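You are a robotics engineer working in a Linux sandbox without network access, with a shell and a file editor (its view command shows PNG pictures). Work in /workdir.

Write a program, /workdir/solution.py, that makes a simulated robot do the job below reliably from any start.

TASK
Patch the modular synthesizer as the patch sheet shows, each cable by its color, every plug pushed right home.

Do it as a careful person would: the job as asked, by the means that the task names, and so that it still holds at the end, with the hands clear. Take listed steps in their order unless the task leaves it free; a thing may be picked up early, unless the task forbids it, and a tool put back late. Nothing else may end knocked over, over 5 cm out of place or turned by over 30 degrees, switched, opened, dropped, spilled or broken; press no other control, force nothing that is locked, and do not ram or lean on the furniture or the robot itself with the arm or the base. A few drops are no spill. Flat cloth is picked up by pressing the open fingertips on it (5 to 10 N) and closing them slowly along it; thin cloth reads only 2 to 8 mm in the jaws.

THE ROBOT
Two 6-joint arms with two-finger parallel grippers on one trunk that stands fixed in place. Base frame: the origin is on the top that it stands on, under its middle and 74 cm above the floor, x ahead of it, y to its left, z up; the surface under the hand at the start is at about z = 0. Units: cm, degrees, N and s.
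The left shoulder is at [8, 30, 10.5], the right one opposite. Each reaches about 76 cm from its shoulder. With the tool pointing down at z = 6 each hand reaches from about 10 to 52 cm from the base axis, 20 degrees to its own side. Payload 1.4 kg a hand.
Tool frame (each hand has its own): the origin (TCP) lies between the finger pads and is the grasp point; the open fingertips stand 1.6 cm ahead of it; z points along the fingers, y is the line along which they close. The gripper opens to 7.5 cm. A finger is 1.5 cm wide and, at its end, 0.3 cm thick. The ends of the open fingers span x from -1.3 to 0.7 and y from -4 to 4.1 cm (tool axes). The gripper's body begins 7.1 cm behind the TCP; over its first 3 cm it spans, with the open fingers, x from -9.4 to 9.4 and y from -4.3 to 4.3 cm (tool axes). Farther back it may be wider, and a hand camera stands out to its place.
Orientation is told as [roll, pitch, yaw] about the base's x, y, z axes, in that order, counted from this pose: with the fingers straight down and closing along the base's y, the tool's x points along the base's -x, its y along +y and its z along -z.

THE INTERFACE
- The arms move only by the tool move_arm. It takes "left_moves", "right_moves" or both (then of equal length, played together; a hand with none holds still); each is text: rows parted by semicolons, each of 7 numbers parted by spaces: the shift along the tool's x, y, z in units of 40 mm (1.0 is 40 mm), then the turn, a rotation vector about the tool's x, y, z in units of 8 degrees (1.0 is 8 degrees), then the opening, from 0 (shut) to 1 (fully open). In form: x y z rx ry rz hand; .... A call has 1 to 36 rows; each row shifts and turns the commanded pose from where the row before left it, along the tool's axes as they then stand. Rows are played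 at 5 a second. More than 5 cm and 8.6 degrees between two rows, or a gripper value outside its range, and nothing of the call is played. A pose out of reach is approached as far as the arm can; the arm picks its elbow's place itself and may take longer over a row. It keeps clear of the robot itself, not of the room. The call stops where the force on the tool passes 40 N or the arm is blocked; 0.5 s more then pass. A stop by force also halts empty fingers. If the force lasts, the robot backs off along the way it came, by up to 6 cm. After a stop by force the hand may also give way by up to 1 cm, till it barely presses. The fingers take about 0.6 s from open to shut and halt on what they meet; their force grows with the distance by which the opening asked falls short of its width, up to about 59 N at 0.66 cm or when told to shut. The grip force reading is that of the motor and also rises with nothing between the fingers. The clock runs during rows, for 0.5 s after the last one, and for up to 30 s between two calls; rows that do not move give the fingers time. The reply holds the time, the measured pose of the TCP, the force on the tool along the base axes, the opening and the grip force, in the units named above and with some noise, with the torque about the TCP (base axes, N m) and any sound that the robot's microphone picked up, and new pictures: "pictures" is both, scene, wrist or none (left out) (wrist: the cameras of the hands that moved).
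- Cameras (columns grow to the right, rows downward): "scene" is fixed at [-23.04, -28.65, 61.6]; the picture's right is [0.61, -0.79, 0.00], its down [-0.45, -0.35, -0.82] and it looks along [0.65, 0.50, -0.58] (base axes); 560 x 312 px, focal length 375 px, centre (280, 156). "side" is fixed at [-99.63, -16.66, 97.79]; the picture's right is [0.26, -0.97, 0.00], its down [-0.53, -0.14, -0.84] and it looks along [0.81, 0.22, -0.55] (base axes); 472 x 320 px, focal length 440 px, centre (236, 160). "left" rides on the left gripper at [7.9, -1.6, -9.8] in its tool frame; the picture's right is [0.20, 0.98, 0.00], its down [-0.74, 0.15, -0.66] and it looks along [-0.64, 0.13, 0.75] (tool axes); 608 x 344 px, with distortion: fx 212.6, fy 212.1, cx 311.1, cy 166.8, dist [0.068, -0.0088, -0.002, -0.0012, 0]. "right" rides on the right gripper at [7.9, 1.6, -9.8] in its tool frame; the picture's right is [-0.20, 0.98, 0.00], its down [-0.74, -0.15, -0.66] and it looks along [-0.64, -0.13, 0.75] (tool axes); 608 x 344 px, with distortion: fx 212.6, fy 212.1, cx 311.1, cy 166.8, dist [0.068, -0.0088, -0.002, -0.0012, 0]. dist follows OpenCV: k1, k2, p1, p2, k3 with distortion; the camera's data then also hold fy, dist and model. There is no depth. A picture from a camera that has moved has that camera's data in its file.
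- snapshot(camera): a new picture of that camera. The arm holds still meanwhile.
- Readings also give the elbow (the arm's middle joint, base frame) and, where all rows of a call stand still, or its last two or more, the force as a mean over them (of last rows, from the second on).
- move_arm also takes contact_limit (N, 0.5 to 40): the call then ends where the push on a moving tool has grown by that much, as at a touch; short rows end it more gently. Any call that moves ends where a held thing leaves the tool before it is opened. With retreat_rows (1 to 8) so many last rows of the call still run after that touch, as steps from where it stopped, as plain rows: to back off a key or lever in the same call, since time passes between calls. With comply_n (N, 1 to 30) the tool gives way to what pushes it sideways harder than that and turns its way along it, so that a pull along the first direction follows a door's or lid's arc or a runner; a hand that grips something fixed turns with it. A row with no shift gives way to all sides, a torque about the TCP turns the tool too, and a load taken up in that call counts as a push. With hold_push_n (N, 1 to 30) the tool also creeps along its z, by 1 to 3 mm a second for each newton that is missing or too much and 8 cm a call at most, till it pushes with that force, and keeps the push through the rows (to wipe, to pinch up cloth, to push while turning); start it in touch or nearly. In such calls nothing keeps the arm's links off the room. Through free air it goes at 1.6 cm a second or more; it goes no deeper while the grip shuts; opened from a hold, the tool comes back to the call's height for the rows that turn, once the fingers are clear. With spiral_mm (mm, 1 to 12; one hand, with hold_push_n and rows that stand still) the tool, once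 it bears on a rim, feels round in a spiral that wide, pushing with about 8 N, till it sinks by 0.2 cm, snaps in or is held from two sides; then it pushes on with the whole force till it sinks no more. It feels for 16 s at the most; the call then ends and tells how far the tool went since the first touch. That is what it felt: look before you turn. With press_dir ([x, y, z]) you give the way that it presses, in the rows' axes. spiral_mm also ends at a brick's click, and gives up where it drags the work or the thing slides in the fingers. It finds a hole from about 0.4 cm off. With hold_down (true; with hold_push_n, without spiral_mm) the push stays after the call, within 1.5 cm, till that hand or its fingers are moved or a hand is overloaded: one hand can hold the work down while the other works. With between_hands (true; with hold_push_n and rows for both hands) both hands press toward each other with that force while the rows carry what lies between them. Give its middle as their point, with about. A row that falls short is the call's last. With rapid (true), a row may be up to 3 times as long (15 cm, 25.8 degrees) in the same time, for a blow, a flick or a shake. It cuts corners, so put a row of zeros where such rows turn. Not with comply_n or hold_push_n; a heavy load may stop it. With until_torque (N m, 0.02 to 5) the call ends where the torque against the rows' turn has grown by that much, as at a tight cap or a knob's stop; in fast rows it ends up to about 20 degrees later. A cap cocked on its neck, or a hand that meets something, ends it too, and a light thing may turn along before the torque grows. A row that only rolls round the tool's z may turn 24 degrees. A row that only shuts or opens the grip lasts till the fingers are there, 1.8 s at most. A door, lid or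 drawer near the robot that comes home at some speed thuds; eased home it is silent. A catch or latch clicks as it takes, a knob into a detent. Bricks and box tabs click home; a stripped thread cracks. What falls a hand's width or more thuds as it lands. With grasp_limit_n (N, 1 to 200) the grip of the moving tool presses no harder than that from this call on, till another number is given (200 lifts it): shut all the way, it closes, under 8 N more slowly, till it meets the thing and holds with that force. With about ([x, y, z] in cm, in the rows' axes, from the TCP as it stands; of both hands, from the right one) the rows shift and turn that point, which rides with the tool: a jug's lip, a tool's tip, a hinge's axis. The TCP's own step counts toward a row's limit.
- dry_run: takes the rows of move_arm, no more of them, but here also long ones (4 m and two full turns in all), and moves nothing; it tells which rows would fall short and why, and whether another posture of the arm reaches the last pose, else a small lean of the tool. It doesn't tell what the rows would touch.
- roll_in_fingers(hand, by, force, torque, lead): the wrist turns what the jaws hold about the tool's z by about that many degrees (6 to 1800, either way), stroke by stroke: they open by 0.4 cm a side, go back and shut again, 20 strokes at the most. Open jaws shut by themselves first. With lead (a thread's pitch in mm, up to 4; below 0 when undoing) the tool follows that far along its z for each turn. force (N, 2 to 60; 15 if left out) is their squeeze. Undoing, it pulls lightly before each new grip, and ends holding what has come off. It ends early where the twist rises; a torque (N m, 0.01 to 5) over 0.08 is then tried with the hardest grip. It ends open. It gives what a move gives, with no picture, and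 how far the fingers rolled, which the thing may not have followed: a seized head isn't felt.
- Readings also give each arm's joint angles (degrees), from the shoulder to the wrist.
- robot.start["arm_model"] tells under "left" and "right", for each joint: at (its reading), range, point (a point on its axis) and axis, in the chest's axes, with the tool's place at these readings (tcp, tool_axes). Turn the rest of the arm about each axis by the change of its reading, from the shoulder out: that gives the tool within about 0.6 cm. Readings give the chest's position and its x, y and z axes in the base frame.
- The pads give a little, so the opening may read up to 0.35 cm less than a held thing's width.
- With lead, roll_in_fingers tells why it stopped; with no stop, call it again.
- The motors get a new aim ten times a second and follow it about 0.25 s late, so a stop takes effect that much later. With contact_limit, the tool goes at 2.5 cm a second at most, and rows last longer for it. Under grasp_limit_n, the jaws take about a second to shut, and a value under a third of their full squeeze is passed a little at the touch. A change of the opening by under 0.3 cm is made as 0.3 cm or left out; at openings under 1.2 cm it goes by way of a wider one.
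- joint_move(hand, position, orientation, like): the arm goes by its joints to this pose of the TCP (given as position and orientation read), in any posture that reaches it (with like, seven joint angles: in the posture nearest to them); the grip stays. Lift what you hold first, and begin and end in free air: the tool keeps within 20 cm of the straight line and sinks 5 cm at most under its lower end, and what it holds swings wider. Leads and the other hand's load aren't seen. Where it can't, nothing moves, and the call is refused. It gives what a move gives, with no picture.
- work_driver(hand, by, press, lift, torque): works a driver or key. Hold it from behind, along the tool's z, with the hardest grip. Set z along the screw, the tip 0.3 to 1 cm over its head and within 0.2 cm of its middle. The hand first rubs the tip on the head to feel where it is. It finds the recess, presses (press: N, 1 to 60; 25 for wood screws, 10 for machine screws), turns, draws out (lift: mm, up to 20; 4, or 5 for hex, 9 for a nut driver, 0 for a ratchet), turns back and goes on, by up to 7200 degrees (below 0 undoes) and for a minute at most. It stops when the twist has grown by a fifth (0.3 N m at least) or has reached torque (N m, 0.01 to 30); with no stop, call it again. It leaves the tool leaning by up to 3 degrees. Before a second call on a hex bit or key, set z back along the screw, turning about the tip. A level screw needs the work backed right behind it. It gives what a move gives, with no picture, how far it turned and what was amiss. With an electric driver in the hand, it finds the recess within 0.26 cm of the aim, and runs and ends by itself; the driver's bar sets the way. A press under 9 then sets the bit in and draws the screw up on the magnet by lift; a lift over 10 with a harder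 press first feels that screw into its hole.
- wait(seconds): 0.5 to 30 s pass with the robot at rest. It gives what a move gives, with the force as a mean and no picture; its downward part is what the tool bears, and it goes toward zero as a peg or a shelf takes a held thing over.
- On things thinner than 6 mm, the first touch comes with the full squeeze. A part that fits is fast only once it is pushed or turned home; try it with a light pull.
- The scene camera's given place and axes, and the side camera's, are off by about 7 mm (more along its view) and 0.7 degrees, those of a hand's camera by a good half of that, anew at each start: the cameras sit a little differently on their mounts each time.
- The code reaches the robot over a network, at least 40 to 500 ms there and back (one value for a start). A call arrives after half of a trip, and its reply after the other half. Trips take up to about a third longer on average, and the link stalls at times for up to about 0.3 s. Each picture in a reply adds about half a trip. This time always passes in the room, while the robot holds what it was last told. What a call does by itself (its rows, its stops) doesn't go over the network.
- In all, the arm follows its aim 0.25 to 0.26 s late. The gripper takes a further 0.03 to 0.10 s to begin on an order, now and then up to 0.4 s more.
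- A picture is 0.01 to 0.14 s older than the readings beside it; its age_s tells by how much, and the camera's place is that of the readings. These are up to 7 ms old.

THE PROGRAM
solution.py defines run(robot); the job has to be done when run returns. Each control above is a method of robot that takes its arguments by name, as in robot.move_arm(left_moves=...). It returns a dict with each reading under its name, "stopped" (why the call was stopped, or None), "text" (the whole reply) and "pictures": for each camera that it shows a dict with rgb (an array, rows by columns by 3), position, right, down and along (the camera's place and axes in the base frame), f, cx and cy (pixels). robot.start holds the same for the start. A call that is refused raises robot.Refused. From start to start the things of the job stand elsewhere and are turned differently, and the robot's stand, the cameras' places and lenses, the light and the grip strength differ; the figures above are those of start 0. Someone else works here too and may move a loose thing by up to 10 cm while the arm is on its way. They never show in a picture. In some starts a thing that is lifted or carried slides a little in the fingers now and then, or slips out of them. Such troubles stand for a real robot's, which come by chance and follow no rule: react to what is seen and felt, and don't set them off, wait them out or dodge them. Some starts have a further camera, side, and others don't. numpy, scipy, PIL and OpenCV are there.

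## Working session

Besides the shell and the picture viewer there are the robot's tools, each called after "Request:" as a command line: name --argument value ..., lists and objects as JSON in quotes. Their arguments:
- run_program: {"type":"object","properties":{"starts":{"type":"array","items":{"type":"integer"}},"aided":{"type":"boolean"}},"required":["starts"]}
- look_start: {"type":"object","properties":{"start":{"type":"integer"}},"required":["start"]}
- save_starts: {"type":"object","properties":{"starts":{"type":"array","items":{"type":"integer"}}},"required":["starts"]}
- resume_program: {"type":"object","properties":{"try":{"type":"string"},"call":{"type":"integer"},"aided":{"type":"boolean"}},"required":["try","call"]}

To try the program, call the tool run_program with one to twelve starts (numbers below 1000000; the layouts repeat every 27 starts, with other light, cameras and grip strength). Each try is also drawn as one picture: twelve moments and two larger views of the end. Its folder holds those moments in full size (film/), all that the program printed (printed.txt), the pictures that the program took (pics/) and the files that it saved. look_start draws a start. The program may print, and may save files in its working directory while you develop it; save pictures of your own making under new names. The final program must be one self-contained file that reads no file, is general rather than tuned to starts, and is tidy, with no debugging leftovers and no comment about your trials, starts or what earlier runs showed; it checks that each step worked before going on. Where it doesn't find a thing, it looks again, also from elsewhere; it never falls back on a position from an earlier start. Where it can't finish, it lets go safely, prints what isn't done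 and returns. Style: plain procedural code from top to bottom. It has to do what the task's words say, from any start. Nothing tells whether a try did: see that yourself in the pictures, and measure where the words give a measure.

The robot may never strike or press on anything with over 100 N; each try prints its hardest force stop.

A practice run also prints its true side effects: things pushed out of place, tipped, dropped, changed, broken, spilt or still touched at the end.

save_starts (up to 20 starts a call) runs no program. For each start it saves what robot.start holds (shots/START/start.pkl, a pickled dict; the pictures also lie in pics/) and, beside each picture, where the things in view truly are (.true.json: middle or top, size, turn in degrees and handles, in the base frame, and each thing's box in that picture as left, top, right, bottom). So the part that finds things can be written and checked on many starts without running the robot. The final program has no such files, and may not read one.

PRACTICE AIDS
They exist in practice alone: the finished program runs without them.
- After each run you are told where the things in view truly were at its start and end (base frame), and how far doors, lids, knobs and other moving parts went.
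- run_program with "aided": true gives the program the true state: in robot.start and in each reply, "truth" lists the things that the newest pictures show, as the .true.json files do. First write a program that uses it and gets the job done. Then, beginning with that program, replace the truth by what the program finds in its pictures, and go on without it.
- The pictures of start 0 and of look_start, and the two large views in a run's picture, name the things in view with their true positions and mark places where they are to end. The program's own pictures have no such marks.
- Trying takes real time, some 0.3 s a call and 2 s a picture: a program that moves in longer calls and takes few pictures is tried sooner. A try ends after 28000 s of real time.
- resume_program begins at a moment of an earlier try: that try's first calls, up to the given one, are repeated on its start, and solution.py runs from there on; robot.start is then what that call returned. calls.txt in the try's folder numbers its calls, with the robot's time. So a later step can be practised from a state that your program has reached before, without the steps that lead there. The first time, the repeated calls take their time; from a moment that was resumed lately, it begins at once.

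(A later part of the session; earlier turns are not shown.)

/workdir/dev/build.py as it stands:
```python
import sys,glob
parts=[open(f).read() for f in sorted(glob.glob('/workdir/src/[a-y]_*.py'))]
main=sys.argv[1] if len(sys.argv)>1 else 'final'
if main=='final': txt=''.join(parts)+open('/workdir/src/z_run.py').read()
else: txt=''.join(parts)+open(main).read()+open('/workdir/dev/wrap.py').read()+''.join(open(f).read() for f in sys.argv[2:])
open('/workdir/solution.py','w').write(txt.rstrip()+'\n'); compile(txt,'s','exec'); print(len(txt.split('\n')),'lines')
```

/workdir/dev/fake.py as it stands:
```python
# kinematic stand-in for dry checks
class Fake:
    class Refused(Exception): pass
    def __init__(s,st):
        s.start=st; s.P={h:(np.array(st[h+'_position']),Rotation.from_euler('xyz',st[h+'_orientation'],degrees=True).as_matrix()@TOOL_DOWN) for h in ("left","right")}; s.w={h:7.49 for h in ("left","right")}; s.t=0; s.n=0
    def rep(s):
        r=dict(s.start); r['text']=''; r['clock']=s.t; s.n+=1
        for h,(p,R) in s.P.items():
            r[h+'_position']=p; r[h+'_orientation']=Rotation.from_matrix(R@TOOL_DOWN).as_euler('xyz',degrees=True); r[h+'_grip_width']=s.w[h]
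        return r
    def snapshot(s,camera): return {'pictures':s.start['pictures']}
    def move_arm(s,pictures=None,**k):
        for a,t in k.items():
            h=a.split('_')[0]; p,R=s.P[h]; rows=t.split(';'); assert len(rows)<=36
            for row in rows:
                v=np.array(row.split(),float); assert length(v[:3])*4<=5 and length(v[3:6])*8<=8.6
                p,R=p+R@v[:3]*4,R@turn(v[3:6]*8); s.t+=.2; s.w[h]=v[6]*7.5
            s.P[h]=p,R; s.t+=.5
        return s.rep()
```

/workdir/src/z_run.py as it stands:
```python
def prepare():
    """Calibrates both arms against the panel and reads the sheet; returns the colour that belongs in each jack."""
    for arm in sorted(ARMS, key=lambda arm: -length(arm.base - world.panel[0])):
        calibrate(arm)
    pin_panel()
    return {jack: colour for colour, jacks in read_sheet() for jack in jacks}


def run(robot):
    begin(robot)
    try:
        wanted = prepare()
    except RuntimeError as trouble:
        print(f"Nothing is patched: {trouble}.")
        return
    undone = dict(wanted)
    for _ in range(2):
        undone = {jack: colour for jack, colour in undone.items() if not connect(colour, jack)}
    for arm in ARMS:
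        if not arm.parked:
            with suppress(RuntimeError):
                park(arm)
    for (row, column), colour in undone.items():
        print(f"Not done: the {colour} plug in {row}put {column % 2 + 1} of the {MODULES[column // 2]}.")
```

```bash
cd /workdir && cat runs/030_start5/printed.txt | tail -3; cat > dev/s.py <<'E'
"""compact summary: s.py RUN... ; one line per attempt that is not a plain success"""
import sys,re,glob
for run in sys.argv[1:]:
  for d in sorted(glob.glob(f'/workdir/runs/{run}*')):
    try: L=open(d+'/notes.txt').read().split('\n')
    except FileNotFoundError: continue
    out=[];cur=None;good=[]
    for l in L:
        m=re.match(r'\[(\d+) t(\d+)\] +(.*)',l)
        if not m:
            if 'Error' in l: out.append('  '+l[:150])
            continue
        n,t,r=m.groups()
        if r.startswith('>> plug_in'):
            a=re.findall(r'\w+',r[10:]); cur=dict(n=n,t=int(t),w=a[0][0]+':'+a[1]+a[2],ev=[],pecks=0,laid=0)
        elif cur is None:
            if 'RAISED' in r or r.startswith(('STOP','REFUSED')): out.append(f'  [{n}] '+r[:130])
        elif r.startswith('take'):
            g=re.search(r'<(\w)\w+ s(\S+) t(\d+)',r); w=re.search(r'(\S+)$',r)[1]
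            cur['ev'].append(f'{g[1].upper()}s{g[2]}t{g[3]}'+('!' if 'RAISED' in r else f'w{w}'))
        elif r.startswith('lay_down'): cur['ev'].append('lay'+('!' if 'RAISED' in r else '')); cur['laid']+=1
        elif r.startswith('set_down'): cur['pecks']+=1
        elif r.startswith('insert'): cur['ev'].append(f"p{cur['pecks']-1}")
        elif r.startswith('regrip'): cur['ev'].append('rg')
        elif r.startswith(('STOP','REFUSED')): cur['ev'].append(f'[{n}]'+r[:60])
        elif r.startswith('heard') and 'snap' not in r: cur['ev'].append(f'[{n}]'+r[:20])
        elif r.startswith('plug_in'):
            s=f"{cur['w']} {int(t)-cur['t']}s "+' '.join(cur['ev'])
            if 'RAISED' in r: out.append(f"  [{cur['n']}-{n}] {s} X {r.split('RAISED')[1][:60]}")
            else: good.append(f"{cur['w']}"+('*'*cur['laid'])+f"/{cur['pecks']-1}"+''.join(' '+e for e in cur['ev'] if e.startswith('[')))
            cur=None
    print(d.split('/')[-1],f't={t} calls={n}','ok:',' '.join(good)); print('\n'.join(out)) if out else 0
E
python3 dev/s.py 030; python3 dev/build.py src/z_run.py dev/hooks.py; cat dev/dry.py | head -30; nproc; free -g | head -2
```

```text
Not done: the green plug in input 1 of the ENVELOPE.
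cpu 114 calls 888
030_start5 t=2735 calls=888 ok: y:out0/1 y:in2/5 r:out2/5 r:in4/2 g:out1/-1 b:out4*/1 b:in8/-1 w:out6/-1 w:in9/6
  [181-264] g:out1 228s Ls80t14w1.05 lay Ls61t29w1.05 p9 rg X  the plug did not snap home
  [267-278] g:out1 22s rg X  the plug did not snap home
  [291-314] g:in6 66s Ls56t32w1.05 p1 rg X  the plug has fallen out
  [317-338] g:in6 89s  X  found no loose green plug
  [340-362] g:in6 97s  X  found no loose green plug
  [365-386] g:in6 96s  X  found no loose green plug
  [388-408] g:in6 88s  X  found no loose green plug
  [411-427] g:in6 67s  X  found no loose green plug
  [473-508] b:in8 87s Ls56t22w1.07 p1 rg [504]STOP stopped in row 7 (left hand): the arm was blocked; the  X  the plug did not snap home
  [510] back_off [[in 8]] RAISED a pose is out of reach
  [520-594] w:out6 214s Rs90t0w1.05 lay Rs56t31w1.05 p6 rg X  a pose is out of reach
  [596] back_off [[out 6]] RAISED a pose is out of reach
  [596-608] w:out6 26s rg [604]STOP stopped in row 7 (right hand): the arm was blocked; the X  the plug did not snap home
  [620-688] w:in9 191s Rs61t0w1.05 p10 X  the plug did not find the jack
  [756-777] g:in6 80s  X  found no loose green plug
  [779] back_off [[in 6]] RAISED a pose is out of reach
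  [779-800] g:in6 85s  X  found no loose green plug
  [802-824] g:in6 98s  X  found no loose green plug
  [826] back_off [[in 6]] RAISED a pose is out of reach
  [826-841] g:in6 63s  X  found no loose green plug
  [843-865] g:in6 95s  X  found no loose green plug
  [867-885] g:in6 77s  X  found no loose green plug
1720 lines
import sys,pickle,os,shutil,time
os.makedirs('/tmp/dry',exist_ok=True); os.chdir('/tmp/dry')
exec(open('/workdir/solution.py').read()); exec(open('/workdir/dev/fake.py').read())
st=pickle.load(open(f'/workdir/shots/{sys.argv[1]}/start.pkl','rb'))
run(Fake(st)); print(open('notes.txt').read()[-int(sys.argv[2]):])
2
               total        used        free      shared  buff/cache   available
Mem:               3           0           3           0           0           3
```

Request:
run_program --starts '[2,3,4,6,8,13]' --aided true

```text
start 2: the program ran to its end; ended at 2606 s after 908 calls; force stops 0; side effects: md green a on the floor; md green b on the floor; picture: runs/031_start2/film.png
truly, at the start (base frame, cm): yellow patch cable middle [29.4, -9.0, 1.9]; yellow plug middle [24.5, 0.5, 0.6], turned -111.0 degrees; yellow plug middle [23.2, -3.0, 0.6], turned -110.0 degrees; red patch cable middle [28.5, 22.2, 0.3]; red plug middle [17.2, 22.2, 0.6], turned -80.0 degrees; red plug middle [17.8, 18.4, 0.6], turned -80.0 degrees; green patch cable middle [28.1, 8.6, 0.3]; green plug middle [15.5, 11.0, 0.6], turned -92.0 degrees; green plug middle [15.3, 7.2, 0.6], turned -92.0 degrees; blue patch cable middle [23.9, -52.7, 0.3]; blue plug middle [13.7, -47.7, 0.6], turned -106.0 degrees; blue plug middle [12.6, -51.4, 0.6], turned -106.0 degrees; white patch cable middle [26.6, -41.2, 0.3]; white plug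 middle [15.7, -38.6, 0.6], turned -67.0 degrees; white plug middle [17.2, -42.1, 0.6], turned -67.0 degrees; modular synthesizer middle [38.2, -20.7, 3.2], turned -86.0 degrees
truly, at the end (base frame, cm): yellow patch cable middle [39.3, -7.3, 7.4]; yellow plug middle [37.1, -11.3, 6.2], turned -177.0 degrees; yellow plug middle [32.6, -4.0, 6.2], turned -39.0 degrees; red patch cable middle [37.6, -14.6, 8.4]; red plug middle [33.2, -11.6, 6.2], turned 136.0 degrees; red plug middle [37.6, -18.9, 6.2], turned -22.0 degrees; blue patch cable middle [42.1, -25.0, 9.8]; blue plug middle [33.8, -19.2, 6.2], turned -87.0 degrees; blue plug middle [38.8, -34.1, 6.2], turned -47.0 degrees; white patch cable middle [26.8, -41.4, 0.3]; white plug middle [16.1, -38.7, 0.6], turned -69.0 degrees; white plug middle [17.2, -42.0, 0.6], turned -66.0 degrees
Not done: the green plug in output 2 of the SEQUENCER.
Not done: the green plug in input 1 of the ENVELOPE.
Not done: the white plug in output 1 of the ENVELOPE.
Not done: the white plug in input 2 of the AMPLIFIER.
cpu 93 calls 908

start 3: the program ran to its end; ended at 2142 s after 876 calls; force stops 0; side effects: md yellow b is still touched; picture: runs/031_start3/film.png
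truly, at the start (base frame, cm): yellow patch cable middle [28.2, -4.9, 0.3]; yellow plug middle [18.9, -9.6, 0.6], turned -72.0 degrees; yellow plug middle [20.1, -13.2, 0.6], turned -72.0 degrees; red patch cable middle [17.0, 20.9, 0.3]; red plug middle [8.0, 14.0, 0.6], turned -43.0 degrees; red plug middle [10.8, 11.5, 0.6], turned -43.0 degrees; green patch cable middle [17.6, 5.2, 0.3]; green plug middle [8.5, -3.8, 0.6], turned -37.0 degrees; green plug middle [11.6, -6.1, 0.6], turned -37.0 degrees; blue patch cable middle [55.0, -47.9, 0.3]; blue plug middle [44.6, -52.5, 0.6], turned -57.0 degrees; blue plug middle [46.7, -55.6, 0.6], turned -57.0 degrees; white patch cable middle [51.8, -39.2, 0.3]; white plug middle [41.7, -42.6, 0.6], turned -24.0 degrees; white plug middle [45.2, -44.2, 0.6], turned -24.0 degrees; modular synthesizer middle [46.2, -18.6, 3.2], turned -41.0 degrees
truly, at the end (base frame, cm): yellow patch cable middle [22.9, 6.0, 10.5]; yellow plug middle [18.6, 0.3, 6.2], turned -31.0 degrees; yellow plug middle [27.5, 10.3, 21.7], turned 9.0 degrees; red patch cable middle [14.5, 22.5, 0.3]; red plug middle [6.9, 14.2, 0.6], turned -36.0 degrees; red plug middle [8.5, 13.2, 0.6], turned -42.0 degrees; green patch cable middle [33.4, -6.3, 8.1]; green plug middle [36.6, -14.1, 6.2], turned -128.0 degrees; green plug middle [21.0, -2.4, 6.3], turned -67.0 degrees; blue patch cable middle [38.8, -13.7, 11.2]; blue plug middle [28.7, -11.0, 6.2], turned -66.0 degrees; blue plug middle [41.7, -19.9, 6.2], turned -39.0 degrees; white patch cable middle [51.1, -38.2, 0.3]; white plug middle [41.7, -42.4, 0.6], turned -17.0 degrees; white plug middle [44.4, -42.5, 0.6], turned -23.0 degrees; modular synthesizer middle [33.1, -9.5, 3.2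], turned -48.0 degrees
Not done: the yellow plug in input 1 of the OSCILLATOR.
Not done: the red plug in output 1 of the OSCILLATOR.
Not done: the red plug in input 1 of the FILTER.
Not done: the white plug in output 1 of the ENVELOPE.
Not done: the white plug in input 2 of the AMPLIFIER.
cpu 114 calls 876

start 4: the program ran to its end; ended at 3295 s after 1166 calls; force stops 0; side effects: none; picture: runs/031_start4/film.png
truly, at the start (base frame, cm): yellow patch cable middle [49.2, 29.2, 0.3]; yellow plug middle [40.6, 35.4, 0.6], turned -130.0 degrees; yellow plug middle [38.1, 32.5, 0.6], turned -130.0 degrees; red patch cable middle [69.2, 46.6, 0.3]; red plug middle [60.7, 54.0, 0.6], turned -122.0 degrees; red plug middle [58.7, 50.8, 0.6], turned -122.0 degrees; green patch cable middle [57.0, 30.9, 0.3]; green plug middle [51.9, 41.9, 0.6], turned -161.0 degrees; green plug middle [48.4, 40.7, 0.6], turned -161.0 degrees; blue patch cable middle [11.7, 1.2, 0.4]; blue plug middle [9.2, 12.7, 0.6], turned -157.0 degrees; blue plug middle [5.5, 10.2, 0.6], turned -162.0 degrees; white patch cable middle [17.3, -5.7, 0.3]; white plug middle [15.1, 5.6, 0.6], turned -157.0 degrees; white plug middle [11.9, 4.0, 0.6], turned -164.0 degrees; patch sheet middle [55.0, -3.1, 13.3], turned -133.0 degrees
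truly, at the end (base frame, cm): yellow patch cable middle [47.4, 17.4, 8.4]; yellow plug middle [49.6, 23.0, 6.2], turned -103.0 degrees; yellow plug middle [46.0, 15.3, 6.2], turned -111.0 degrees; red patch cable middle [46.4, 18.4, 8.2]; red plug middle [40.0, 10.6, 6.2], turned -125.0 degrees; red plug middle [43.6, 18.4, 6.2], turned -105.0 degrees; green patch cable middle [44.5, 10.7, 8.1]; green plug middle [46.7, 20.8, 6.2], turned -142.0 degrees; green plug middle [34.0, 5.9, 6.2], turned -68.0 degrees; blue patch cable middle [37.7, 5.4, 10.4]; blue plug middle [37.6, 13.7, 6.2], turned -131.0 degrees; blue plug middle [28.1, 1.2, 6.2], turned -71.0 degrees; white patch cable middle [21.6, -11.9, 8.3]; white plug middle [25.2, -1.0, 6.2], turned 28.0 degrees; white plug middle [29.4, -15.9, 0.6], turned -75.0 degrees; patch sheet middle [55.0, -3.1, 13.3], turned -133.0 degrees
Not done: the white plug in output 1 of the ENVELOPE.
cpu 199 calls 1166

start 6: the program ran to its end; ended at 2215 s after 821 calls; force stops 1, the hardest at 40 N; side effects: none; picture: runs/031_start6/film.png
truly, at the start (base frame, cm): yellow patch cable middle [23.8, -10.0, 0.3]; yellow plug middle [14.7, -13.8, 0.6], turned -82.0 degrees; yellow plug middle [15.3, -17.6, 0.6], turned -82.0 degrees; red patch cable middle [10.5, -2.2, 0.3]; red plug middle [3.6, -10.4, 0.6], turned -44.0 degrees; red plug middle [6.4, -13.0, 0.6], turned -44.0 degrees; green patch cable middle [22.9, 8.7, 0.3]; green plug middle [14.1, -0.5, 0.6], turned -35.0 degrees; green plug middle [17.2, -2.7, 0.6], turned -35.0 degrees; blue patch cable middle [51.8, -44.0, 0.3]; blue plug middle [40.8, -46.6, 0.6], turned -67.0 degrees; blue plug middle [42.3, -50.1, 0.6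], turned -67.0 degrees; white patch cable middle [55.7, -37.4, 0.4]; white plug middle [45.7, -39.1, 0.6], turned -24.0 degrees; white plug middle [49.2, -40.7, 0.6], turned -24.0 degrees; patch sheet middle [59.4, -1.9, 13.3], turned -46.0 degrees
truly, at the end (base frame, cm): yellow patch cable middle [41.4, -7.7, 8.0]; yellow plug middle [39.7, -12.3, 6.2], turned -154.0 degrees; yellow plug middle [31.5, -9.9, 6.2], turned -85.0 degrees; red patch cable middle [43.3, -12.2, 7.0]; red plug middle [45.3, -17.5, 6.2], turned 86.0 degrees; red plug middle [37.0, -15.1, 6.2], turned -96.0 degrees; green patch cable middle [18.3, -4.5, 0.6]; green plug middle [14.1, 10.7, 0.6], turned 154.0 degrees; green plug middle [7.4, -12.6, 0.6], turned -123.0 degrees; blue patch cable middle [47.3, -24.6, 6.8]; blue plug middle [56.3, -27.9, 6.2], turned -78.0 degrees; blue plug middle [42.6, -20.3, 6.2], turned -58.0 degrees; white patch cable middle [55.4, -28.8, 8.2]; white plug middle [58.9, -30.4, 6.2], turned -50.0 degrees; white plug middle [48.1, -25.5, 6.2], turned -69.0 degrees
Not done: the green plug in output 2 of the SEQUENCER.
Not done: the green plug in input 1 of the ENVELOPE.
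cpu 100 calls 821

start 8: the program ran to its end; ended at 1477 s after 573 calls; force stops 0; side effects: none; picture: runs/031_start8/film.png
truly, at the start (base frame, cm): yellow patch cable middle [53.4, 14.4, 0.3]; yellow plug middle [42.9, 18.4, 0.6], turned -104.0 degrees; yellow plug middle [42.0, 14.7, 0.6], turned -104.0 degrees; red patch cable middle [53.3, 36.3, 0.3]; red plug middle [42.4, 33.4, 0.6], turned -65.0 degrees; red plug middle [44.0, 29.9, 0.6], turned -65.0 degrees; green patch cable middle [40.8, 27.2, 0.3]; green plug middle [27.8, 27.6, 0.6], turned -69.0 degrees; green plug middle [29.1, 24.1, 0.6], turned -69.0 degrees; blue patch cable middle [35.3, -40.6, 0.3]; blue plug middle [25.0, -35.9, 0.6], turned -105.0 degrees; blue plug middle [24.0, -39.5, 0.6], turned -105.0 degrees; white patch cable middle [34.6, -29.4, 0.3]; white plug middle [27.5, -20.3, 0.6], turned -114.0 degrees; white plug middle [26.0, -23.7, 0.6], turned -114.0 degrees; modular synthesizer middle [46.6, -11.0, 3.2], turned -99.0 degrees
truly, at the end (base frame, cm): yellow patch cable middle [51.9, 3.5, 13.9]; yellow plug middle [44.9, 6.5, 6.2], turned -97.0 degrees; yellow plug middle [47.6, -1.6, 6.2], turned -28.0 degrees; red patch cable middle [50.1, -2.5, 12.1]; red plug middle [43.8, -1.0, 6.2], turned -145.0 degrees; red plug middle [46.5, -9.1, 6.2], turned 5.0 degrees; green patch cable middle [42.5, -4.2, 6.5]; green plug middle [44.4, 2.9, 6.2], turned -101.0 degrees; green plug middle [45.3, -16.7, 6.2], turned 106.0 degrees; blue patch cable middle [41.8, -12.2, 6.0]; blue plug middle [42.6, -8.6, 6.2], turned -61.0 degrees; white patch cable middle [48.5, -23.1, 8.3]; white plug middle [41.5, -16.1, 6.2], turned -69.0 degrees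; white plug middle [43.7, -27.7, 6.2], turned -81.0 degrees
Not done: the blue plug in input 1 of the AMPLIFIER.
cpu 67 calls 573

start 13: the program ran to its end; ended at 2376 s after 935 calls; force stops 0; side effects: none; picture: runs/031_start13/film.png
truly, at the start (base frame, cm): yellow patch cable middle [24.1, -12.0, 0.3]; yellow plug middle [16.2, -18.3, 0.6], turned -62.0 degrees; yellow plug middle [17.9, -21.7, 0.6], turned -62.0 degrees; red patch cable middle [14.9, -4.6, 0.3]; red plug middle [3.9, -7.2, 0.6], turned -67.0 degrees; red plug middle [5.3, -10.7, 0.6], turned -67.0 degrees; green patch cable middle [22.1, 8.3, 0.3]; green plug middle [13.4, -1.1, 0.6], turned -34.0 degrees; green plug middle [16.5, -3.2, 0.6], turned -34.0 degrees; blue patch cable middle [72.7, -49.8, 0.3]; blue plug middle [61.6, -52.0, 0.6], turned -69.0 degrees; blue plug middle [62.9, -55.5, 0.6], turned -69.0 degrees; white patch cable middle [61.9, -45.5, 0.3]; white plug middle [50.6, -45.3, 0.6], turned -81.0 degrees; white plug middle [51.2, -49.1, 0.6], turned -81.0 degrees; modular synthesizer middle [46.8, -18.9, 3.2], turned -47.0 degrees
truly, at the end (base frame, cm): yellow patch cable middle [40.1, -7.1, 8.0]; yellow plug middle [40.1, -12.4, 6.2], turned -122.0 degrees; yellow plug middle [32.1, -9.5, 6.3], turned -88.0 degrees; red patch cable middle [39.5, -18.1, 7.0]; red plug middle [45.3, -17.9, 6.2], turned 166.0 degrees; red plug middle [37.3, -15.0, 6.2], turned -48.0 degrees; green patch cable middle [35.3, -14.3, 6.4]; green plug middle [34.5, -12.1, 6.2], turned -41.0 degrees; green plug middle [47.7, -24.1, 5.9], turned -172.0 degrees; blue patch cable middle [53.5, -22.1, 11.2]; blue plug middle [55.8, -28.9, 6.2], turned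 130.0 degrees; blue plug middle [42.5, -20.6, 6.3], turned 123.0 degrees; white patch cable middle [56.3, -23.7, 11.3]; white plug middle [47.7, -26.1, 6.2], turned -79.0 degrees; white plug middle [58.2, -31.5, 6.2], turned -19.0 degrees
Not done: the green plug in input 1 of the ENVELOPE.
cpu 116 calls 935
```

```bash
cd /workdir; python3 dev/s.py 031 032 033 034 035 036
```

```text
031_start13 t=2376 calls=935 ok: y:out0/-1 y:in2/6 r:out2/1 r:in4/1 g:out1/1 b:out4**/1 b:in8/-1 w:out6*/1 w:in9/1 [784]STOP stopped in row 8 (right hand): the arm was blocked; the
  [9-44] y:out0 85s Rs56t34w1.1 p1 rg X  the plug did not snap home
  [212-285] g:in6 171s Rs90t0w1.06 lay Rs-90t0w1.1 lay Rs-90t0w1.1 lay Rs90t0w1.1 lay Rs-90t4w1.1 lay X  the plug will not lie within reach
  [288-353] g:in6 140s Rs-90t0w1.1 lay Rs90t0w1.1 lay Rs-90t0w1.1 lay Rs-80t4w1.1 lay Rs90t0w1.1 lay X  the plug will not lie within reach
  [356-416] g:in6 130s Rs-90t0w1.06 lay Rs90t0w1.1 lay Rs90t0w1.1 lay Rs-80t3w1.1 lay Rs90t0w1.1 lay X  the plug will not lie within reach
  [419-482] g:in6 150s Rs90t0w1.1 lay Rs-90t0w1.1 lay Rs-90t0w1.1 lay Rs-90t0w1.1 lay Rs90t0w1.1 lay X  the plug will not lie within reach
  [485-564] g:in6 188s Rs-90t0w1.1 lay Rs-90t0w1.06 lay Rs90t0w1.1 lay Rs90t0w1.1 lay Rs61t40w1.03 p2 rg X  the fingers found no plug in the jack
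  [567-571] g:in6 8s rg X  the fingers found no plug in the jack
  [574-579] b:out4 16s Rs130t40! X  a pose is out of reach
  [582-585] b:out4 13s Rs130t40! X  a pose is out of reach
  [644-678] b:in8 85s Rs61t7w1.1 p1 rg [674]STOP stopped in row 3 (right hand): the arm was blocked; the X  the plug did not snap home
  [741-756] w:in9 63s [756]STOP None ['left hand out of reach, approached as far as the X  the arm was stopped
  [796-805] g:in6 38s Rs44t43! X  the plug is not where it was
  [808-833] g:in6 83s rg X  the fingers found no plug in the jack
  [836-854] g:in6 63s rg X  the fingers found no plug in the jack
  [857-878] g:in6 76s rg X  the fingers found no plug in the jack
  [881-903] g:in6 60s Rs50t24w0.3 p0 X  the plug has slipped
  [906-931] g:in6 90s rg X  the fingers found no plug in the jack
031_start2 t=2605 calls=908 ok: y:out0*/1 y:in2****/5 [180]STOP stopped in row 9 (left hand): the arm was blocked; the  r:out2*/3 r:in4/-1 b:out4/1 b:in8/1
  [60-85] y:in2 66s Rs-90t6w1.08 lay Ls-100t1w1.08 [85]STOP None ['left hand out of reach, approached as far as the lay! X  the arm was stopped
  [89] STOP None ['left hand out of reach, approached as far as the arm can: row 2 (row 2: the arm would meet the other arm; short by 0.8
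  [89] back_off [[in 2]] RAISED the arm was stopped
  [191-202] r:out2 27s Ls56t34w1.08 [202]STOP None ['left hand out of reach, approached as far as the p-1 X  the arm was stopped
  [204] STOP None ['left hand out of reach, approached as far as the arm can: row 3 (row 3: the arm would meet the other arm; short by 1.0
  [204] back_off [[out 2]] RAISED the arm was stopped
  [204-222] r:out2 63s  X  found no free way
  [225-236] r:out2 34s Ls61t9! X  the fingers did not close on the plug's body
  [239-247] r:out2 25s Rs56t60! X  the fingers did not close on the plug's body
  [311-344] r:in4 89s Ls56t30w1.08 p1 [331]STOP stopped in row 9 (left hand): the arm was blocked; the  rg [340]STOP stopped in row 8 (left hand): the arm was blocked; the  X  the plug did not snap home
  [359-372] g:out1 38s Ls56t10w1.08 [372]STOP None ['left hand out of reach, approached as far as the p-1 X  the arm was stopped
  [374] STOP None ['left hand out of reach, approached as far as the arm can: row 2 (row 2: the arm would meet the other arm; short by 0.5
  [374] back_off [[out 1]] RAISED the arm was stopped
  [374-389] g:out1 55s  X  found no free way
  [392-410] g:out1 69s  X  found no free way
  [413-433] g:out1 78s  X  found no free way
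  [436-442] g:out1 23s  X  found no free way
  [447-458] g:out1 38s  X  found no free way
  [461-474] g:in6 50s  X  found no free way
  [477-490] g:in6 49s  X  found no free way
  [493-507] g:in6 53s  X  found no free way
  [510-526] g:in6 66s  X  found no free way
  [529-544] g:in6 55s  X  found no free way
  [547-560] g:in6 51s  X  found no free way
  [625-627] w:out6 7s  X  found no free way
  [629-631] w:out6 6s  X  found no free way
  [633-635] w:out6 2s  X  found no free way
  [637-638] w:out6 0s  X  found no free way
  [640-641] w:out6 0s  X  found no free way
  [643-644] w:out6 0s  X  found no free way
  [646-647] w:in9 0s  X  found no free way
  [649-650] w:in9 0s  X  found no free way
  [652-653] w:in9 0s  X  found no free way
  [655-656] w:in9 0s  X  found no free way
  [658-659] w:in9 0s  X  found no free way
  [661-662] w:in9 0s  X  found no free way
  [664-677] g:out1 48s  X  found no free way
  [680-694] g:out1 52s  X  found no free way
  [697-710] g:out1 50s  X  found no free way
  [713-726] g:out1 49s  X  found no free way
  [729-743] g:out1 53s  X  found no free way
  [746-759] g:out1 48s  X  found no free way
  [762-776] g:in6 53s  X  found no free way
  [779-792] g:in6 47s  X  found no free way
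  [795-808] g:in6 49s  X  found no free way
  [811-824] g:in6 50s  X  found no free way
  [827-840] g:in6 48s  X  found no free way
  [843-856] g:in6 48s  X  found no free way
  [859-864] w:out6 12s  X  found no free way
  [866-867] w:out6 0s  X  found no free way
  [869-870] w:out6 0s  X  found no free way
  [872-873] w:out6 0s  X  found no free way
  [875-880] w:out6 9s  X  found no free way
  [882-883] w:out6 0s  X  found no free way
  [885-886] w:in9 0s  X  found no free way
  [888-889] w:in9 0s  X  found no free way
  [891-896] w:in9 8s  X  found no free way
  [898-899] w:in9 0s  X  found no free way
  [901-902] w:in9 0s  X  found no free way
  [904-905] w:in9 0s  X  found no free way
031_start3 t=2142 calls=876 ok: g:out1/-1 g:in6/2 b:out4/-1 b:in8/-1 y:out0/1
  [15-27] y:out0 32s Ls-90t0w1.09 [27]STOP None ['left hand out of reach, approached as far as the lay! X  the arm was stopped
  [29] STOP None ['left hand out of reach, approached as far as the arm can: row 2 (row 2: the arm would meet the other arm; short by 0.3
  [29] back_off [[out 0]] RAISED the arm was stopped
  [29-54] y:out0 82s [30]REFUSED joint_move it found no way there; nothing moved rg X  the fingers found no plug in the jack
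  [57-80] y:out0 77s rg X  the fingers found no plug in the jack
  [83-101] y:out0 56s rg X  the fingers found no plug in the jack
  [104-118] y:out0 46s  X  found no free way
  [121] STOP None ['left hand out of reach, approached as far as the arm can: row 3 (row 3: the arm would meet the other arm; short by 0.6
  [121] lay_down [left dict] RAISED the arm was stopped
  [121] back_off [[out 0]] RAISED the arm was stopped
  [121-127] y:out0 15s [122]REFUSED joint_move it found no way there; nothing moved X  found no free way
  [130] STOP None ['left hand out of reach, approached as far as the arm can: row 8 (row 8: the arm would meet the other arm; short by 0.3
  [130] lay_down [left dict] RAISED the arm was stopped
  [130] back_off [[out 0]] RAISED the arm was stopped
  [130-135] y:in2 15s  X  found no free way
  [138] STOP None ['left hand out of reach, approached as far as the arm can: row 6 (row 6: the arm would meet the other arm; short by 0.4
  [138] lay_down [left dict] RAISED the arm was stopped
  [138] back_off [[in 2]] RAISED the arm was stopped
  [138-143] y:in2 15s  X  found no free way
  [145] STOP None ['left hand out of reach, approached as far as the arm can: row 13 (row 13: the arm would meet the other arm; short by 3
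  [145] lay_down [left dict] RAISED the arm was stopped
  [145] back_off [[in 2]] RAISED the arm was stopped
  [145-170] y:in2 83s rg X  the fingers found no plug in the jack
  [173-189] y:in2 49s rg X  the fingers found no plug in the jack
  [192-219] y:in2 97s rg X  the fingers found no plug in the jack
  [222-238] y:in2 49s rg X  the fingers found no plug in the jack
  [241-243] r:out2 5s  X  found no free way
  [246] STOP None ['left hand out of reach, approached as far as the arm can: row 4 (row 4: the arm would meet the other arm; short by 0.8
  [246] lay_down [left dict] RAISED the arm was stopped
  [246] back_off [[out 2]] RAISED the arm was stopped
  [246-248] r:out2 0s [248]REFUSED joint_move it found no way there; nothing moved X  found no free way
  [249] REFUSED joint_move it found no way there; nothing moved
  [250] STOP None ['left hand out of reach, approached as far as the arm can: row 1 (row 1: the arm would meet the other arm; short by 1.7
  [250] back_off [[out 2]] RAISED the arm was stopped
  [250-252] r:out2 0s [252]REFUSED joint_move it found no way there; nothing moved X  found no free way
  [253] REFUSED joint_move it found no way there; nothing moved
  [254] STOP None ['left hand out of reach, approached as far as the arm can: row 1 (row 1: the arm would meet the other arm; short by 1.8
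  [254] back_off [[out 2]] RAISED the arm was stopped
  [254-256] r:out2 0s [256]REFUSED joint_move it found no way there; nothing moved X  found no free way
  [257] REFUSED joint_move it found no way there; nothing moved
  [258] STOP None ['left hand out of reach, approached as far as the arm can: row 1 (row 1: the arm would meet the other arm; short by 2.0
  [258] back_off [[out 2]] RAISED the arm was stopped
  [258-260] r:out2 0s [260]REFUSED joint_move it found no way there; nothing moved X  found no free way
  [261] REFUSED joint_move it found no way there; nothing moved
  [262] STOP None ['left hand out of reach, approached as far as the arm can: row 1 (row 1: the arm would meet the other arm; short by 1.9
  [262] back_off [[out 2]] RAISED the arm was stopped
  [262-264] r:out2 0s [264]REFUSED joint_move it found no way there; nothing moved X  found no free way
  [265] REFUSED joint_move it found no way there; nothing moved
  [266] STOP None ['left hand out of reach, approached as far as the arm can: row 1 (row 1: the arm would meet the other arm; short by 1.9
  [266] back_off [[out 2]] RAISED the arm was stopped
  [266-268] r:in4 0s [268]REFUSED joint_move it found no way there; nothing moved X  found no free way
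  [269] REFUSED joint_move it found no way there; nothing moved
  [270] STOP None ['left hand out of reach, approached as far as the arm can: row 1 (row 1: the arm would meet the other arm; short by 2.1
  [270] back_off [[in 4]] RAISED the arm was stopped
  [270-272] r:in4 0s [272]REFUSED joint_move it found no way there; nothing moved X  found no free way
  [273] REFUSED joint_move it found no way there; nothing moved
  [274] STOP None ['left hand out of reach, approached as far as the arm can: row 1 (row 1: the arm would meet the other arm; short by 1.9
  [274] back_off [[in 4]] RAISED the arm was stopped
  [274-276] r:in4 0s [276]REFUSED joint_move it found no way there; nothing moved X  found no free way
  [277] REFUSED joint_move it found no way there; nothing moved
  [278] STOP None ['left hand out of reach, approached as far as the arm can: row 1 (row 1: the arm would meet the other arm; short by 1.8
  [278] back_off [[in 4]] RAISED the arm was stopped
  [278-280] r:in4 0s [280]REFUSED joint_move it found no way there; nothing moved X  found no free way
  [281] REFUSED joint_move it found no way there; nothing moved
  [282] STOP None ['left hand out of reach, approached as far as the arm can: row 1 (row 1: the arm would meet the other arm; short by 1.9
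  [282] back_off [[in 4]] RAISED the arm was stopped
  [282-284] r:in4 0s [284]REFUSED joint_move it found no way there; nothing moved X  found no free way
  [285] REFUSED joint_move it found no way there; nothing moved
  [286] STOP None ['left hand out of reach, approached as far as the arm can: row 1 (row 1: the arm would meet the other arm; short by 1.9
  [286] back_off [[in 4]] RAISED the arm was stopped
  [286-288] r:in4 0s [288]REFUSED joint_move it found no way there; nothing moved X  found no free way
  [289] REFUSED joint_move it found no way there; nothing moved
  [290] STOP None ['left hand out of reach, approached as far as the arm can: row 1 (row 1: the arm would meet the other arm; short by 1.9
  [290] back_off [[in 4]] RAISED the arm was stopped
  [290-330] g:out1 100s [293]REFUSED joint_move it found no way there; nothing moved Rs61t30w1.09 p1 rg X  the plug did not snap home
  [341-348] g:in6 22s [348]STOP None ['left hand out of reach, approached as far as the X  the arm was stopped
  [352] STOP None ["left hand out of reach, approached as far as the arm can: row 3 (row 3: the arm would meet the robot's body; short by 
  [352] lay_down [left dict] RAISED the arm was stopped
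  [352] back_off [[in 6]] RAISED the arm was stopped
  [352-359] g:in6 21s [359]STOP None ['left hand out of reach, approached as far as the X  the arm was stopped
  [362] STOP None ['left hand out of reach, approached as far as the arm can: row 18 (row 18: the arm would meet the other arm; short by 2
  [362] lay_down [left dict] RAISED the arm was stopped
  [362] back_off [[in 6]] RAISED the arm was stopped
  [362-369] g:in6 17s [369]STOP None ['left hand out of reach, approached as far as the X  the arm was stopped
  [372] STOP None ['left hand out of reach, approached as far as the arm can: row 2 (row 2: the arm would meet the other arm; short by 1.3
  [372] lay_down [left dict] RAISED the arm was stopped
  [372] back_off [[in 6]] RAISED the arm was stopped
  [372-379] g:in6 16s [379]STOP None ['left hand out of reach, approached as far as the X  the arm was stopped
  [382] STOP None ['left hand out of reach, approached as far as the arm can: row 12 (row 12: the arm would meet the other arm; short by 1
  [382] lay_down [left dict] RAISED the arm was stopped
  [382] back_off [[in 6]] RAISED the arm was stopped
  [382-406] g:in6 83s [383]REFUSED joint_move it found no way there; nothing moved rg X  the fingers found no plug in the jack
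  [450-491] b:out4 94s Rs56t36w1.08 p1 rg [487]STOP stopped in row 7 (right hand): the arm was blocked; the X  the plug did not snap home
  [503-547] b:in8 103s Rs44t27w1.09 p3 [533]STOP stopped in row 1 (right hand): the arm was blocked; the rg [543]STOP stopped in row 7 (right hand): the arm was blocked; the X  the plug did not snap home
  [559-561] w:out6 7s  X  found no free way
  [564] STOP None ['left hand out of reach, approached as far as the arm can: row 6 (row 6: the arm would meet the other arm; short by 0.6
  [564] lay_down [left dict] RAISED the arm was stopped
  [564] back_off [[out 6]] RAISED the arm was stopped
  [564-567] w:out6 3s [567]STOP None ['left hand out of reach, approached as far as the X  the arm was stopped
  [569] STOP None ['left hand out of reach, approached as far as the arm can: row 1 (row 1: the arm would meet the other arm; short by 0.5
  [569] back_off [[out 6]] RAISED the arm was stopped
  [569-586] w:out6 72s [586]STOP None ['right hand out of reach, approached as far as th X  the arm was stopped
  [590-592] w:out6 5s  X  found no free way
  [597-598] w:out6 0s  X  found no free way
  [601] STOP None ['left hand out of reach, approached as far as the arm can: row 1 (row 1: the arm would meet the other arm; short by 1.3
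  [601] back_off [[out 6]] RAISED the arm was stopped
  [601-603] w:out6 0s [603]REFUSED joint_move it found no way there; nothing moved X  found no free way
  [604] REFUSED joint_move it found no way there; nothing moved
< truncated lines 190-245 >
...  found no free way
  [823] STOP None ['left hand out of reach, approached as far as the arm can: row 1 (row 1: the arm would meet the other arm; short by 0.7
  [823] back_off [[in 4]] RAISED the arm was stopped
  [823-825] r:in4 1s  X  found no free way
  [826] STOP None ['left hand out of reach, approached as far as the arm can: row 1 (row 1: the arm would meet the other arm; short by 0.8
  [826] back_off [[in 4]] RAISED the arm was stopped
  [826-828] r:in4 1s  X  found no free way
  [829] STOP None ['left hand out of reach, approached as far as the arm can: row 1 (row 1: the arm would meet the other arm; short by 0.8
  [829] back_off [[in 4]] RAISED the arm was stopped
  [829-831] r:in4 2s  X  found no free way
  [832] STOP None ['left hand out of reach, approached as far as the arm can: row 1 (row 1: the arm would meet the other arm; short by 0.8
  [832] back_off [[in 4]] RAISED the arm was stopped
  [832-834] r:in4 1s  X  found no free way
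  [835] STOP None ['left hand out of reach, approached as far as the arm can: row 1 (row 1: the arm would meet the other arm; short by 0.8
  [835] back_off [[in 4]] RAISED the arm was stopped
  [835-837] r:in4 1s  X  found no free way
  [838] STOP None ['left hand out of reach, approached as far as the arm can: row 1 (row 1: the arm would meet the other arm; short by 0.7
  [838] back_off [[in 4]] RAISED the arm was stopped
  [838-840] w:out6 1s  X  found no free way
  [841] STOP None ['left hand out of reach, approached as far as the arm can: row 1 (row 1: the arm would meet the other arm; short by 0.8
  [841] back_off [[out 6]] RAISED the arm was stopped
  [841-843] w:out6 1s  X  found no free way
  [844] STOP None ['left hand out of reach, approached as far as the arm can: row 1 (row 1: the arm would meet the other arm; short by 0.9
  [844] back_off [[out 6]] RAISED the arm was stopped
  [844-846] w:out6 1s  X  found no free way
  [847] STOP None ['left hand out of reach, approached as far as the arm can: row 1 (row 1: the arm would meet the other arm; short by 0.9
  [847] back_off [[out 6]] RAISED the arm was stopped
  [847-849] w:out6 1s  X  found no free way
  [850] STOP None ['left hand out of reach, approached as far as the arm can: row 1 (row 1: the arm would meet the other arm; short by 0.8
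  [850] back_off [[out 6]] RAISED the arm was stopped
  [850-852] w:out6 1s  X  found no free way
  [853] STOP None ['left hand out of reach, approached as far as the arm can: row 1 (row 1: the arm would meet the other arm; short by 1.0
  [853] back_off [[out 6]] RAISED the arm was stopped
  [853-855] w:out6 1s  X  found no free way
  [856] STOP None ['left hand out of reach, approached as far as the arm can: row 1 (row 1: the arm would meet the other arm; short by 0.9
  [856] back_off [[out 6]] RAISED the arm was stopped
  [856-858] w:in9 2s  X  found no free way
  [859] STOP None ['left hand out of reach, approached as far as the arm can: row 1 (row 1: the arm would meet the other arm; short by 0.9
  [859] back_off [[in 9]] RAISED the arm was stopped
  [859-861] w:in9 1s  X  found no free way
  [862] STOP None ['left hand out of reach, approached as far as the arm can: row 1 (row 1: the arm would meet the other arm; short by 0.8
  [862] back_off [[in 9]] RAISED the arm was stopped
  [862-864] w:in9 2s  X  found no free way
  [865] STOP None ['left hand out of reach, approached as far as the arm can: row 1 (row 1: the arm would meet the other arm; short by 0.9
  [865] back_off [[in 9]] RAISED the arm was stopped
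  [865-867] w:in9 2s  X  found no free way
  [868] STOP None ['left hand out of reach, approached as far as the arm can: row 1 (row 1: the arm would meet the other arm; short by 0.9
  [868] back_off [[in 9]] RAISED the arm was stopped
  [868-870] w:in9 1s  X  found no free way
  [871] STOP None ['left hand out of reach, approached as far as the arm can: row 1 (row 1: the arm would meet the other arm; short by 0.9
  [871] back_off [[in 9]] RAISED the arm was stopped
  [871-873] w:in9 1s  X  found no free way
  [874] STOP None ['left hand out of reach, approached as far as the arm can: row 1 (row 1: the arm would meet the other arm; short by 0.9
  [874] back_off [[in 9]] RAISED the arm was stopped
031_start4 t=3294 calls=1166 ok: y:out0*/1 r:out2*/1 r:in4**/1 g:out1/-1 g:in6****/1 b:out4/1 b:in8/1 y:in2*/2 w:in9*/1 [1126]heard thud
  [55-119] y:in2 186s Ls120t42w1.03 lay Ls120t30w1.04 lay Ls120t30w1.04 lay Ls120t30w1.04 lay Ls130t40w1.04 lay X  the plug will not lie within reach
  [122-186] y:in2 158s Ls-100t10w1.04 lay Ls110t20w1.04 lay Ls110t20w1.04 lay Ls120t30w1.04 lay Ls120t30w1.04 lay X  the plug will not lie within reach
  [189-254] y:in2 170s Ls110t20w1.04 lay Ls90t0w1.06 lay Ls100t10w1.06 lay Ls110t20w1.04 lay Ls130t40w1.04 lay X  the plug will not lie within reach
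  [257-331] y:in2 190s Ls-100t10w1.06 lay Ls-110t20w1.06 lay Ls-90t0w1.06 lay Ls100t10w1.06 lay Ls110t20w1.04 lay X  the plug will not lie within reach
  [334-398] y:in2 165s Ls110t20w1.04 lay Ls120t30w1.04 lay Ls130t40w1.04 lay Ls-100t10w1.06 lay Ls100t10w1.04 lay X  the plug will not lie within reach
  [401-465] y:in2 158s Ls110t20w1.04 lay Ls120t30w1.04 lay Ls130t40w1.04 lay Ls110t20w1.04 lay Ls110t20w1.04 lay X  the plug will not lie within reach
  [509-542] r:in4 100s Ls61t16w1.04 p4 rg X  the fingers found no plug in the jack
  [545-549] r:in4 8s rg X  the fingers found no plug in the jack
  [552-558] r:in4 20s Ls56t29! X  the fingers did not close on the plug's body
  [618-653] g:out1 86s Ls61t30w1.06 p1 rg [649]STOP stopped in row 5 (left hand): the arm was blocked; the  X  the plug did not snap home
  [804-817] w:out6 38s Rs-90t0w1.04 [817]STOP None ['right hand out of reach, approached as far as th lay! X  the arm was stopped
  [819] STOP None ['right hand out of reach, approached as far as the arm can: row 2 (row 2: the arm would meet the other arm; short by 1.
  [819] back_off [[out 6]] RAISED the arm was stopped
  [819-843] w:out6 83s Rs-100t5w0.95 [843]STOP None ['right hand out of reach, approached as far as th lay! X  the arm was stopped
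  [845] STOP None ['right hand out of reach, approached as far as the arm can: row 2 (row 2: the arm would meet the other arm; short by 0.
  [845] back_off [[out 6]] RAISED the arm was stopped
  [845-853] w:out6 27s  X  found no free way
  [856] STOP None ['right hand out of reach, approached as far as the arm can: row 3 (row 3: the arm would meet the other arm; short by 0.
  [856] lay_down [right dict] RAISED the arm was stopped
  [856] back_off [[out 6]] RAISED the arm was stopped
  [856-864] w:out6 28s  X  found no free way
  [867] STOP None ['right hand out of reach, approached as far as the arm can: row 3 (row 3: the arm would meet the other arm; short by 0.
  [867] lay_down [right dict] RAISED the arm was stopped
  [867] back_off [[out 6]] RAISED the arm was stopped
  [867-875] w:out6 28s  X  found no free way
  [878] STOP None ['right hand out of reach, approached as far as the arm can: row 3 (row 3: the arm would meet the other arm; short by 0.
  [878] lay_down [right dict] RAISED the arm was stopped
  [878] back_off [[out 6]] RAISED the arm was stopped
  [878-886] w:out6 28s  X  found no free way
  [889] STOP None ['right hand out of reach, approached as far as the arm can: row 3 (row 3: the arm would meet the other arm; short by 0.
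  [889] lay_down [right dict] RAISED the arm was stopped
  [889] back_off [[out 6]] RAISED the arm was stopped
  [889-895] w:in9 24s  X  found no free way
  [898] STOP None ['right hand out of reach, approached as far as the arm can: row 1 (row 1: the arm would meet the other arm; short by 0.
  [898] lay_down [right dict] RAISED the arm was stopped
  [898] back_off [[in 9]] RAISED the arm was stopped
  [898-939] w:in9 191s rg X  the fingers found no plug in the jack
  [942-968] w:in9 109s [968]STOP None ['left hand out of reach, approached as far as the Ls90t0! X  the arm was stopped
  [972-976] w:in9 21s  X  found no free way
  [979] STOP None ['right hand out of reach, approached as far as the arm can: row 3 (row 3: the arm would meet the other arm; short by 1.
  [979] lay_down [right dict] RAISED the arm was stopped
  [979] back_off [[in 9]] RAISED the arm was stopped
  [979-1008] w:in9 128s  X  found no free way
  [1011] STOP None ['right hand out of reach, approached as far as the arm can: row 3 (row 3: the arm would meet the other arm; short by 0.
  [1011] lay_down [right dict] RAISED the arm was stopped
  [1011] back_off [[in 9]] RAISED the arm was stopped
  [1011-1017] w:in9 26s  X  found no free way
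  [1020] STOP None ['right hand out of reach, approached as far as the arm can: row 3 (row 3: the arm would meet the other arm; short by 1.
  [1020] lay_down [right dict] RAISED the arm was stopped
  [1020] back_off [[in 9]] RAISED the arm was stopped
  [1073-1077] w:out6 22s [1077]STOP None ['left hand out of reach, approached as far as the Ls90t0! X  the arm was stopped
  [1081-1085] w:out6 17s Ls12t37! X  the plug is not where it was
  [1088-1091] w:out6 10s [1091]STOP None ['left hand out of reach, approached as far as the Ls90t0! X  the arm was stopped
  [1095-1102] w:out6 23s Ls56t38! X  the fingers did not close on the plug's body
  [1105-1108] w:out6 9s [1108]STOP None ['left hand out of reach, approached as far as the Ls100t12! X  the arm was stopped
  [1112-1118] w:out6 29s [1118]STOP None ['left hand out of reach, approached as far as the Ls110t17! X  the arm was stopped
031_start6 t=2215 calls=821 ok: y:out0/3 r:out2/-1 r:in4/-1 b:out4/-1 b:in8/-1 w:out6/-1 w:in9/1 [694]STOP stopped in row 8 (right hand): the arm was blocked; the y:in2*/9
  [61-69] y:in2 24s [69]STOP stopped in row 1 (left hand): the force on the tool pas Ls61t39! X  the fingers did not close on the plug's body
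  [73-84] y:in2 39s Ls-90t13w1.08 [84]STOP None ['left hand out of reach, approached as far as the lay! X  the arm was stopped
  [86] STOP None ['left hand out of reach, approached as far as the arm can: row 1 (row 1: the arm would meet the other arm; short by 1.0
  [86] back_off [[in 2]] RAISED the arm was stopped
  [86-99] y:in2 53s [99]STOP None ['right hand out of reach, approached as far as th X  the arm was stopped
  [100] REFUSED joint_move it found no way there; nothing moved
  [103] REFUSED joint_move it found no way there; nothing moved
  [104-126] y:in2 86s rg X  the fingers found no plug in the jack
  [129-143] y:in2 56s [143]STOP None ['right hand out of reach, approached as far as th X  the arm was stopped
  [146-163] y:in2 70s [163]STOP None ['left hand out of reach, approached as far as the X  the arm was stopped
  [165] STOP None ['left hand out of reach, approached as far as the arm can: row 1 (row 1: the arm would meet the other arm; short by 1.3
  [165] back_off [[in 2]] RAISED the arm was stopped
  [165-204] r:out2 96s Rs56t34w1.09 p1 rg X  the plug did not snap home
  [216-264] r:in4 126s Rs80t3w1.09 lay Rs56t26w1.08 p1 rg [260]STOP stopped in row 3 (right hand): the arm was blocked; the X  the plug did not snap home
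  [277-288] g:out1 33s Ls61t32w1.09 [288]STOP None ['left hand out of reach, approached as far as the p-1 X  the arm was stopped
  [290] STOP None ['left hand out of reach, approached as far as the arm can: row 2 (row 2: the arm would meet the other arm; short by 0.8
  [290] back_off [[out 1]] RAISED the arm was stopped
  [290-303] g:out1 34s Ls56t35w1.11 [303]STOP None ['left hand out of reach, approached as far as the p-1 X  the arm was stopped
  [305] STOP None ['left hand out of reach, approached as far as the arm can: row 3 (row 3: the arm would meet the other arm; short by 0.7
  [305] back_off [[out 1]] RAISED the arm was stopped
  [305-323] g:out1 62s  X  found no free way
  [324] lay_down [left dict] RAISED found no free way
  [324] back_off [[out 1]] RAISED found no free way
  [324-325] g:out1 3s  X  found no free way
  [330-390] g:out1 166s Rs61t30w1.08 p9 X  the plug did not find the jack
  [395-395] g:out1 0s  X  found no free way
  [398-398] g:in6 0s  X  found no free way
  [400-400] g:in6 0s  X  found no free way
  [402-402] g:in6 0s  X  found no free way
  [404-404] g:in6 0s  X  found no free way
  [406-406] g:in6 0s  X  found no free way
  [408-408] g:in6 0s  X  found no free way
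  [410-471] b:out4 154s Rs90t0w1.09 lay Rs50t34w1.11 p3 rg X  the plug did not snap home
  [474-490] b:out4 36s rg [486]STOP stopped in row 7 (right hand): the arm was blocked; the X  the plug did not snap home
  [502-543] b:in8 105s Rs56t28w1.09 p3 rg [539]STOP stopped in row 5 (right hand): the arm was blocked; the X  the plug did not snap home
  [556-621] w:out6 171s Rs-90t0w1.09 lay Rs-90t0w1.09 lay Rs56t34w1.09 p1 rg [617]STOP stopped in row 3 (right hand): the arm was blocked; the X  the plug did not snap home
  [633-653] w:in9 90s  X  found no free way
  [655-662] w:in9 27s Rs61t16! X  the grip is too near an end of the plug
  [793-793] g:out1 0s  X  found no free way
  [796-796] g:out1 0s  X  found no free way
  [799-799] g:out1 0s  X  found no free way
  [802-802] g:out1 0s  X  found no free way
  [804-804] g:out1 0s  X  found no free way
  [806-806] g:out1 0s  X  found no free way
  [808-808] g:in6 0s  X  found no free way
  [810-810] g:in6 0s  X  found no free way
  [812-812] g:in6 0s  X  found no free way
  [814-814] g:in6 0s  X  found no free way
  [816-816] g:in6 0s  X  found no free way
  [818-818] g:in6 0s  X  found no free way
031_start8 t=1477 calls=573 ok: y:out0*/1 y:in2/3 r:out2/-1 r:in4*/1 [217]STOP stopped in row 9 (left hand): the arm was blocked; the  g:out1/1 g:in6/-1 b:out4/1 w:out6/-1 w:in9**/2
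  [106-129] r:out2 59s Ls90t0w1.05 lay Ls44t35! X  the fingers did not close on the plug's body
  [132-170] r:out2 84s Ls50t30w1.09 p1 rg [166]STOP stopped in row 7 (left hand): the arm was blocked; the  X  the plug did not snap home
  [266-302] g:in6 95s Rs56t34w1.05 p1 rg [298]STOP stopped in row 3 (right hand): the arm was blocked; the X  the plug did not snap home
  [305-319] g:in6 31s rg [315]STOP stopped in row 5 (right hand): the arm was blocked; the X  the plug did not snap home
  [362-368] b:in8 15s Rs61t43! X  the fingers did not close on the plug's body
  [371-378] b:in8 14s Rs61t58! X  the fingers did not close on the plug's body
  [381-383] b:in8 6s  X  the plug is out of reach
  [386-393] b:in8 17s Rs61t69! X  the fingers did not close on the plug's body
  [396-400] b:in8 14s Rs20t57! X  a pose is out of reach
  [402] back_off [[in 8]] RAISED a pose is out of reach
  [402-409] b:in8 21s  X  the plug is out of reach
  [412-461] w:out6 121s Rs90t0w1.05 lay Rs56t33w1.07 p1 rg [458]STOP stopped in row 1 (right hand): the arm was blocked; the X  the plug did not snap home
  [542-544] b:in8 7s  X  the plug is out of reach
  [547-549] b:in8 5s  X  the plug is out of reach
  [552-554] b:in8 5s  X  the plug is out of reach
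  [557-559] b:in8 6s  X  the plug is out of reach
  [562-564] b:in8 7s  X  the plug is out of reach
  [567-569] b:in8 8s  X  the plug is out of reach
```

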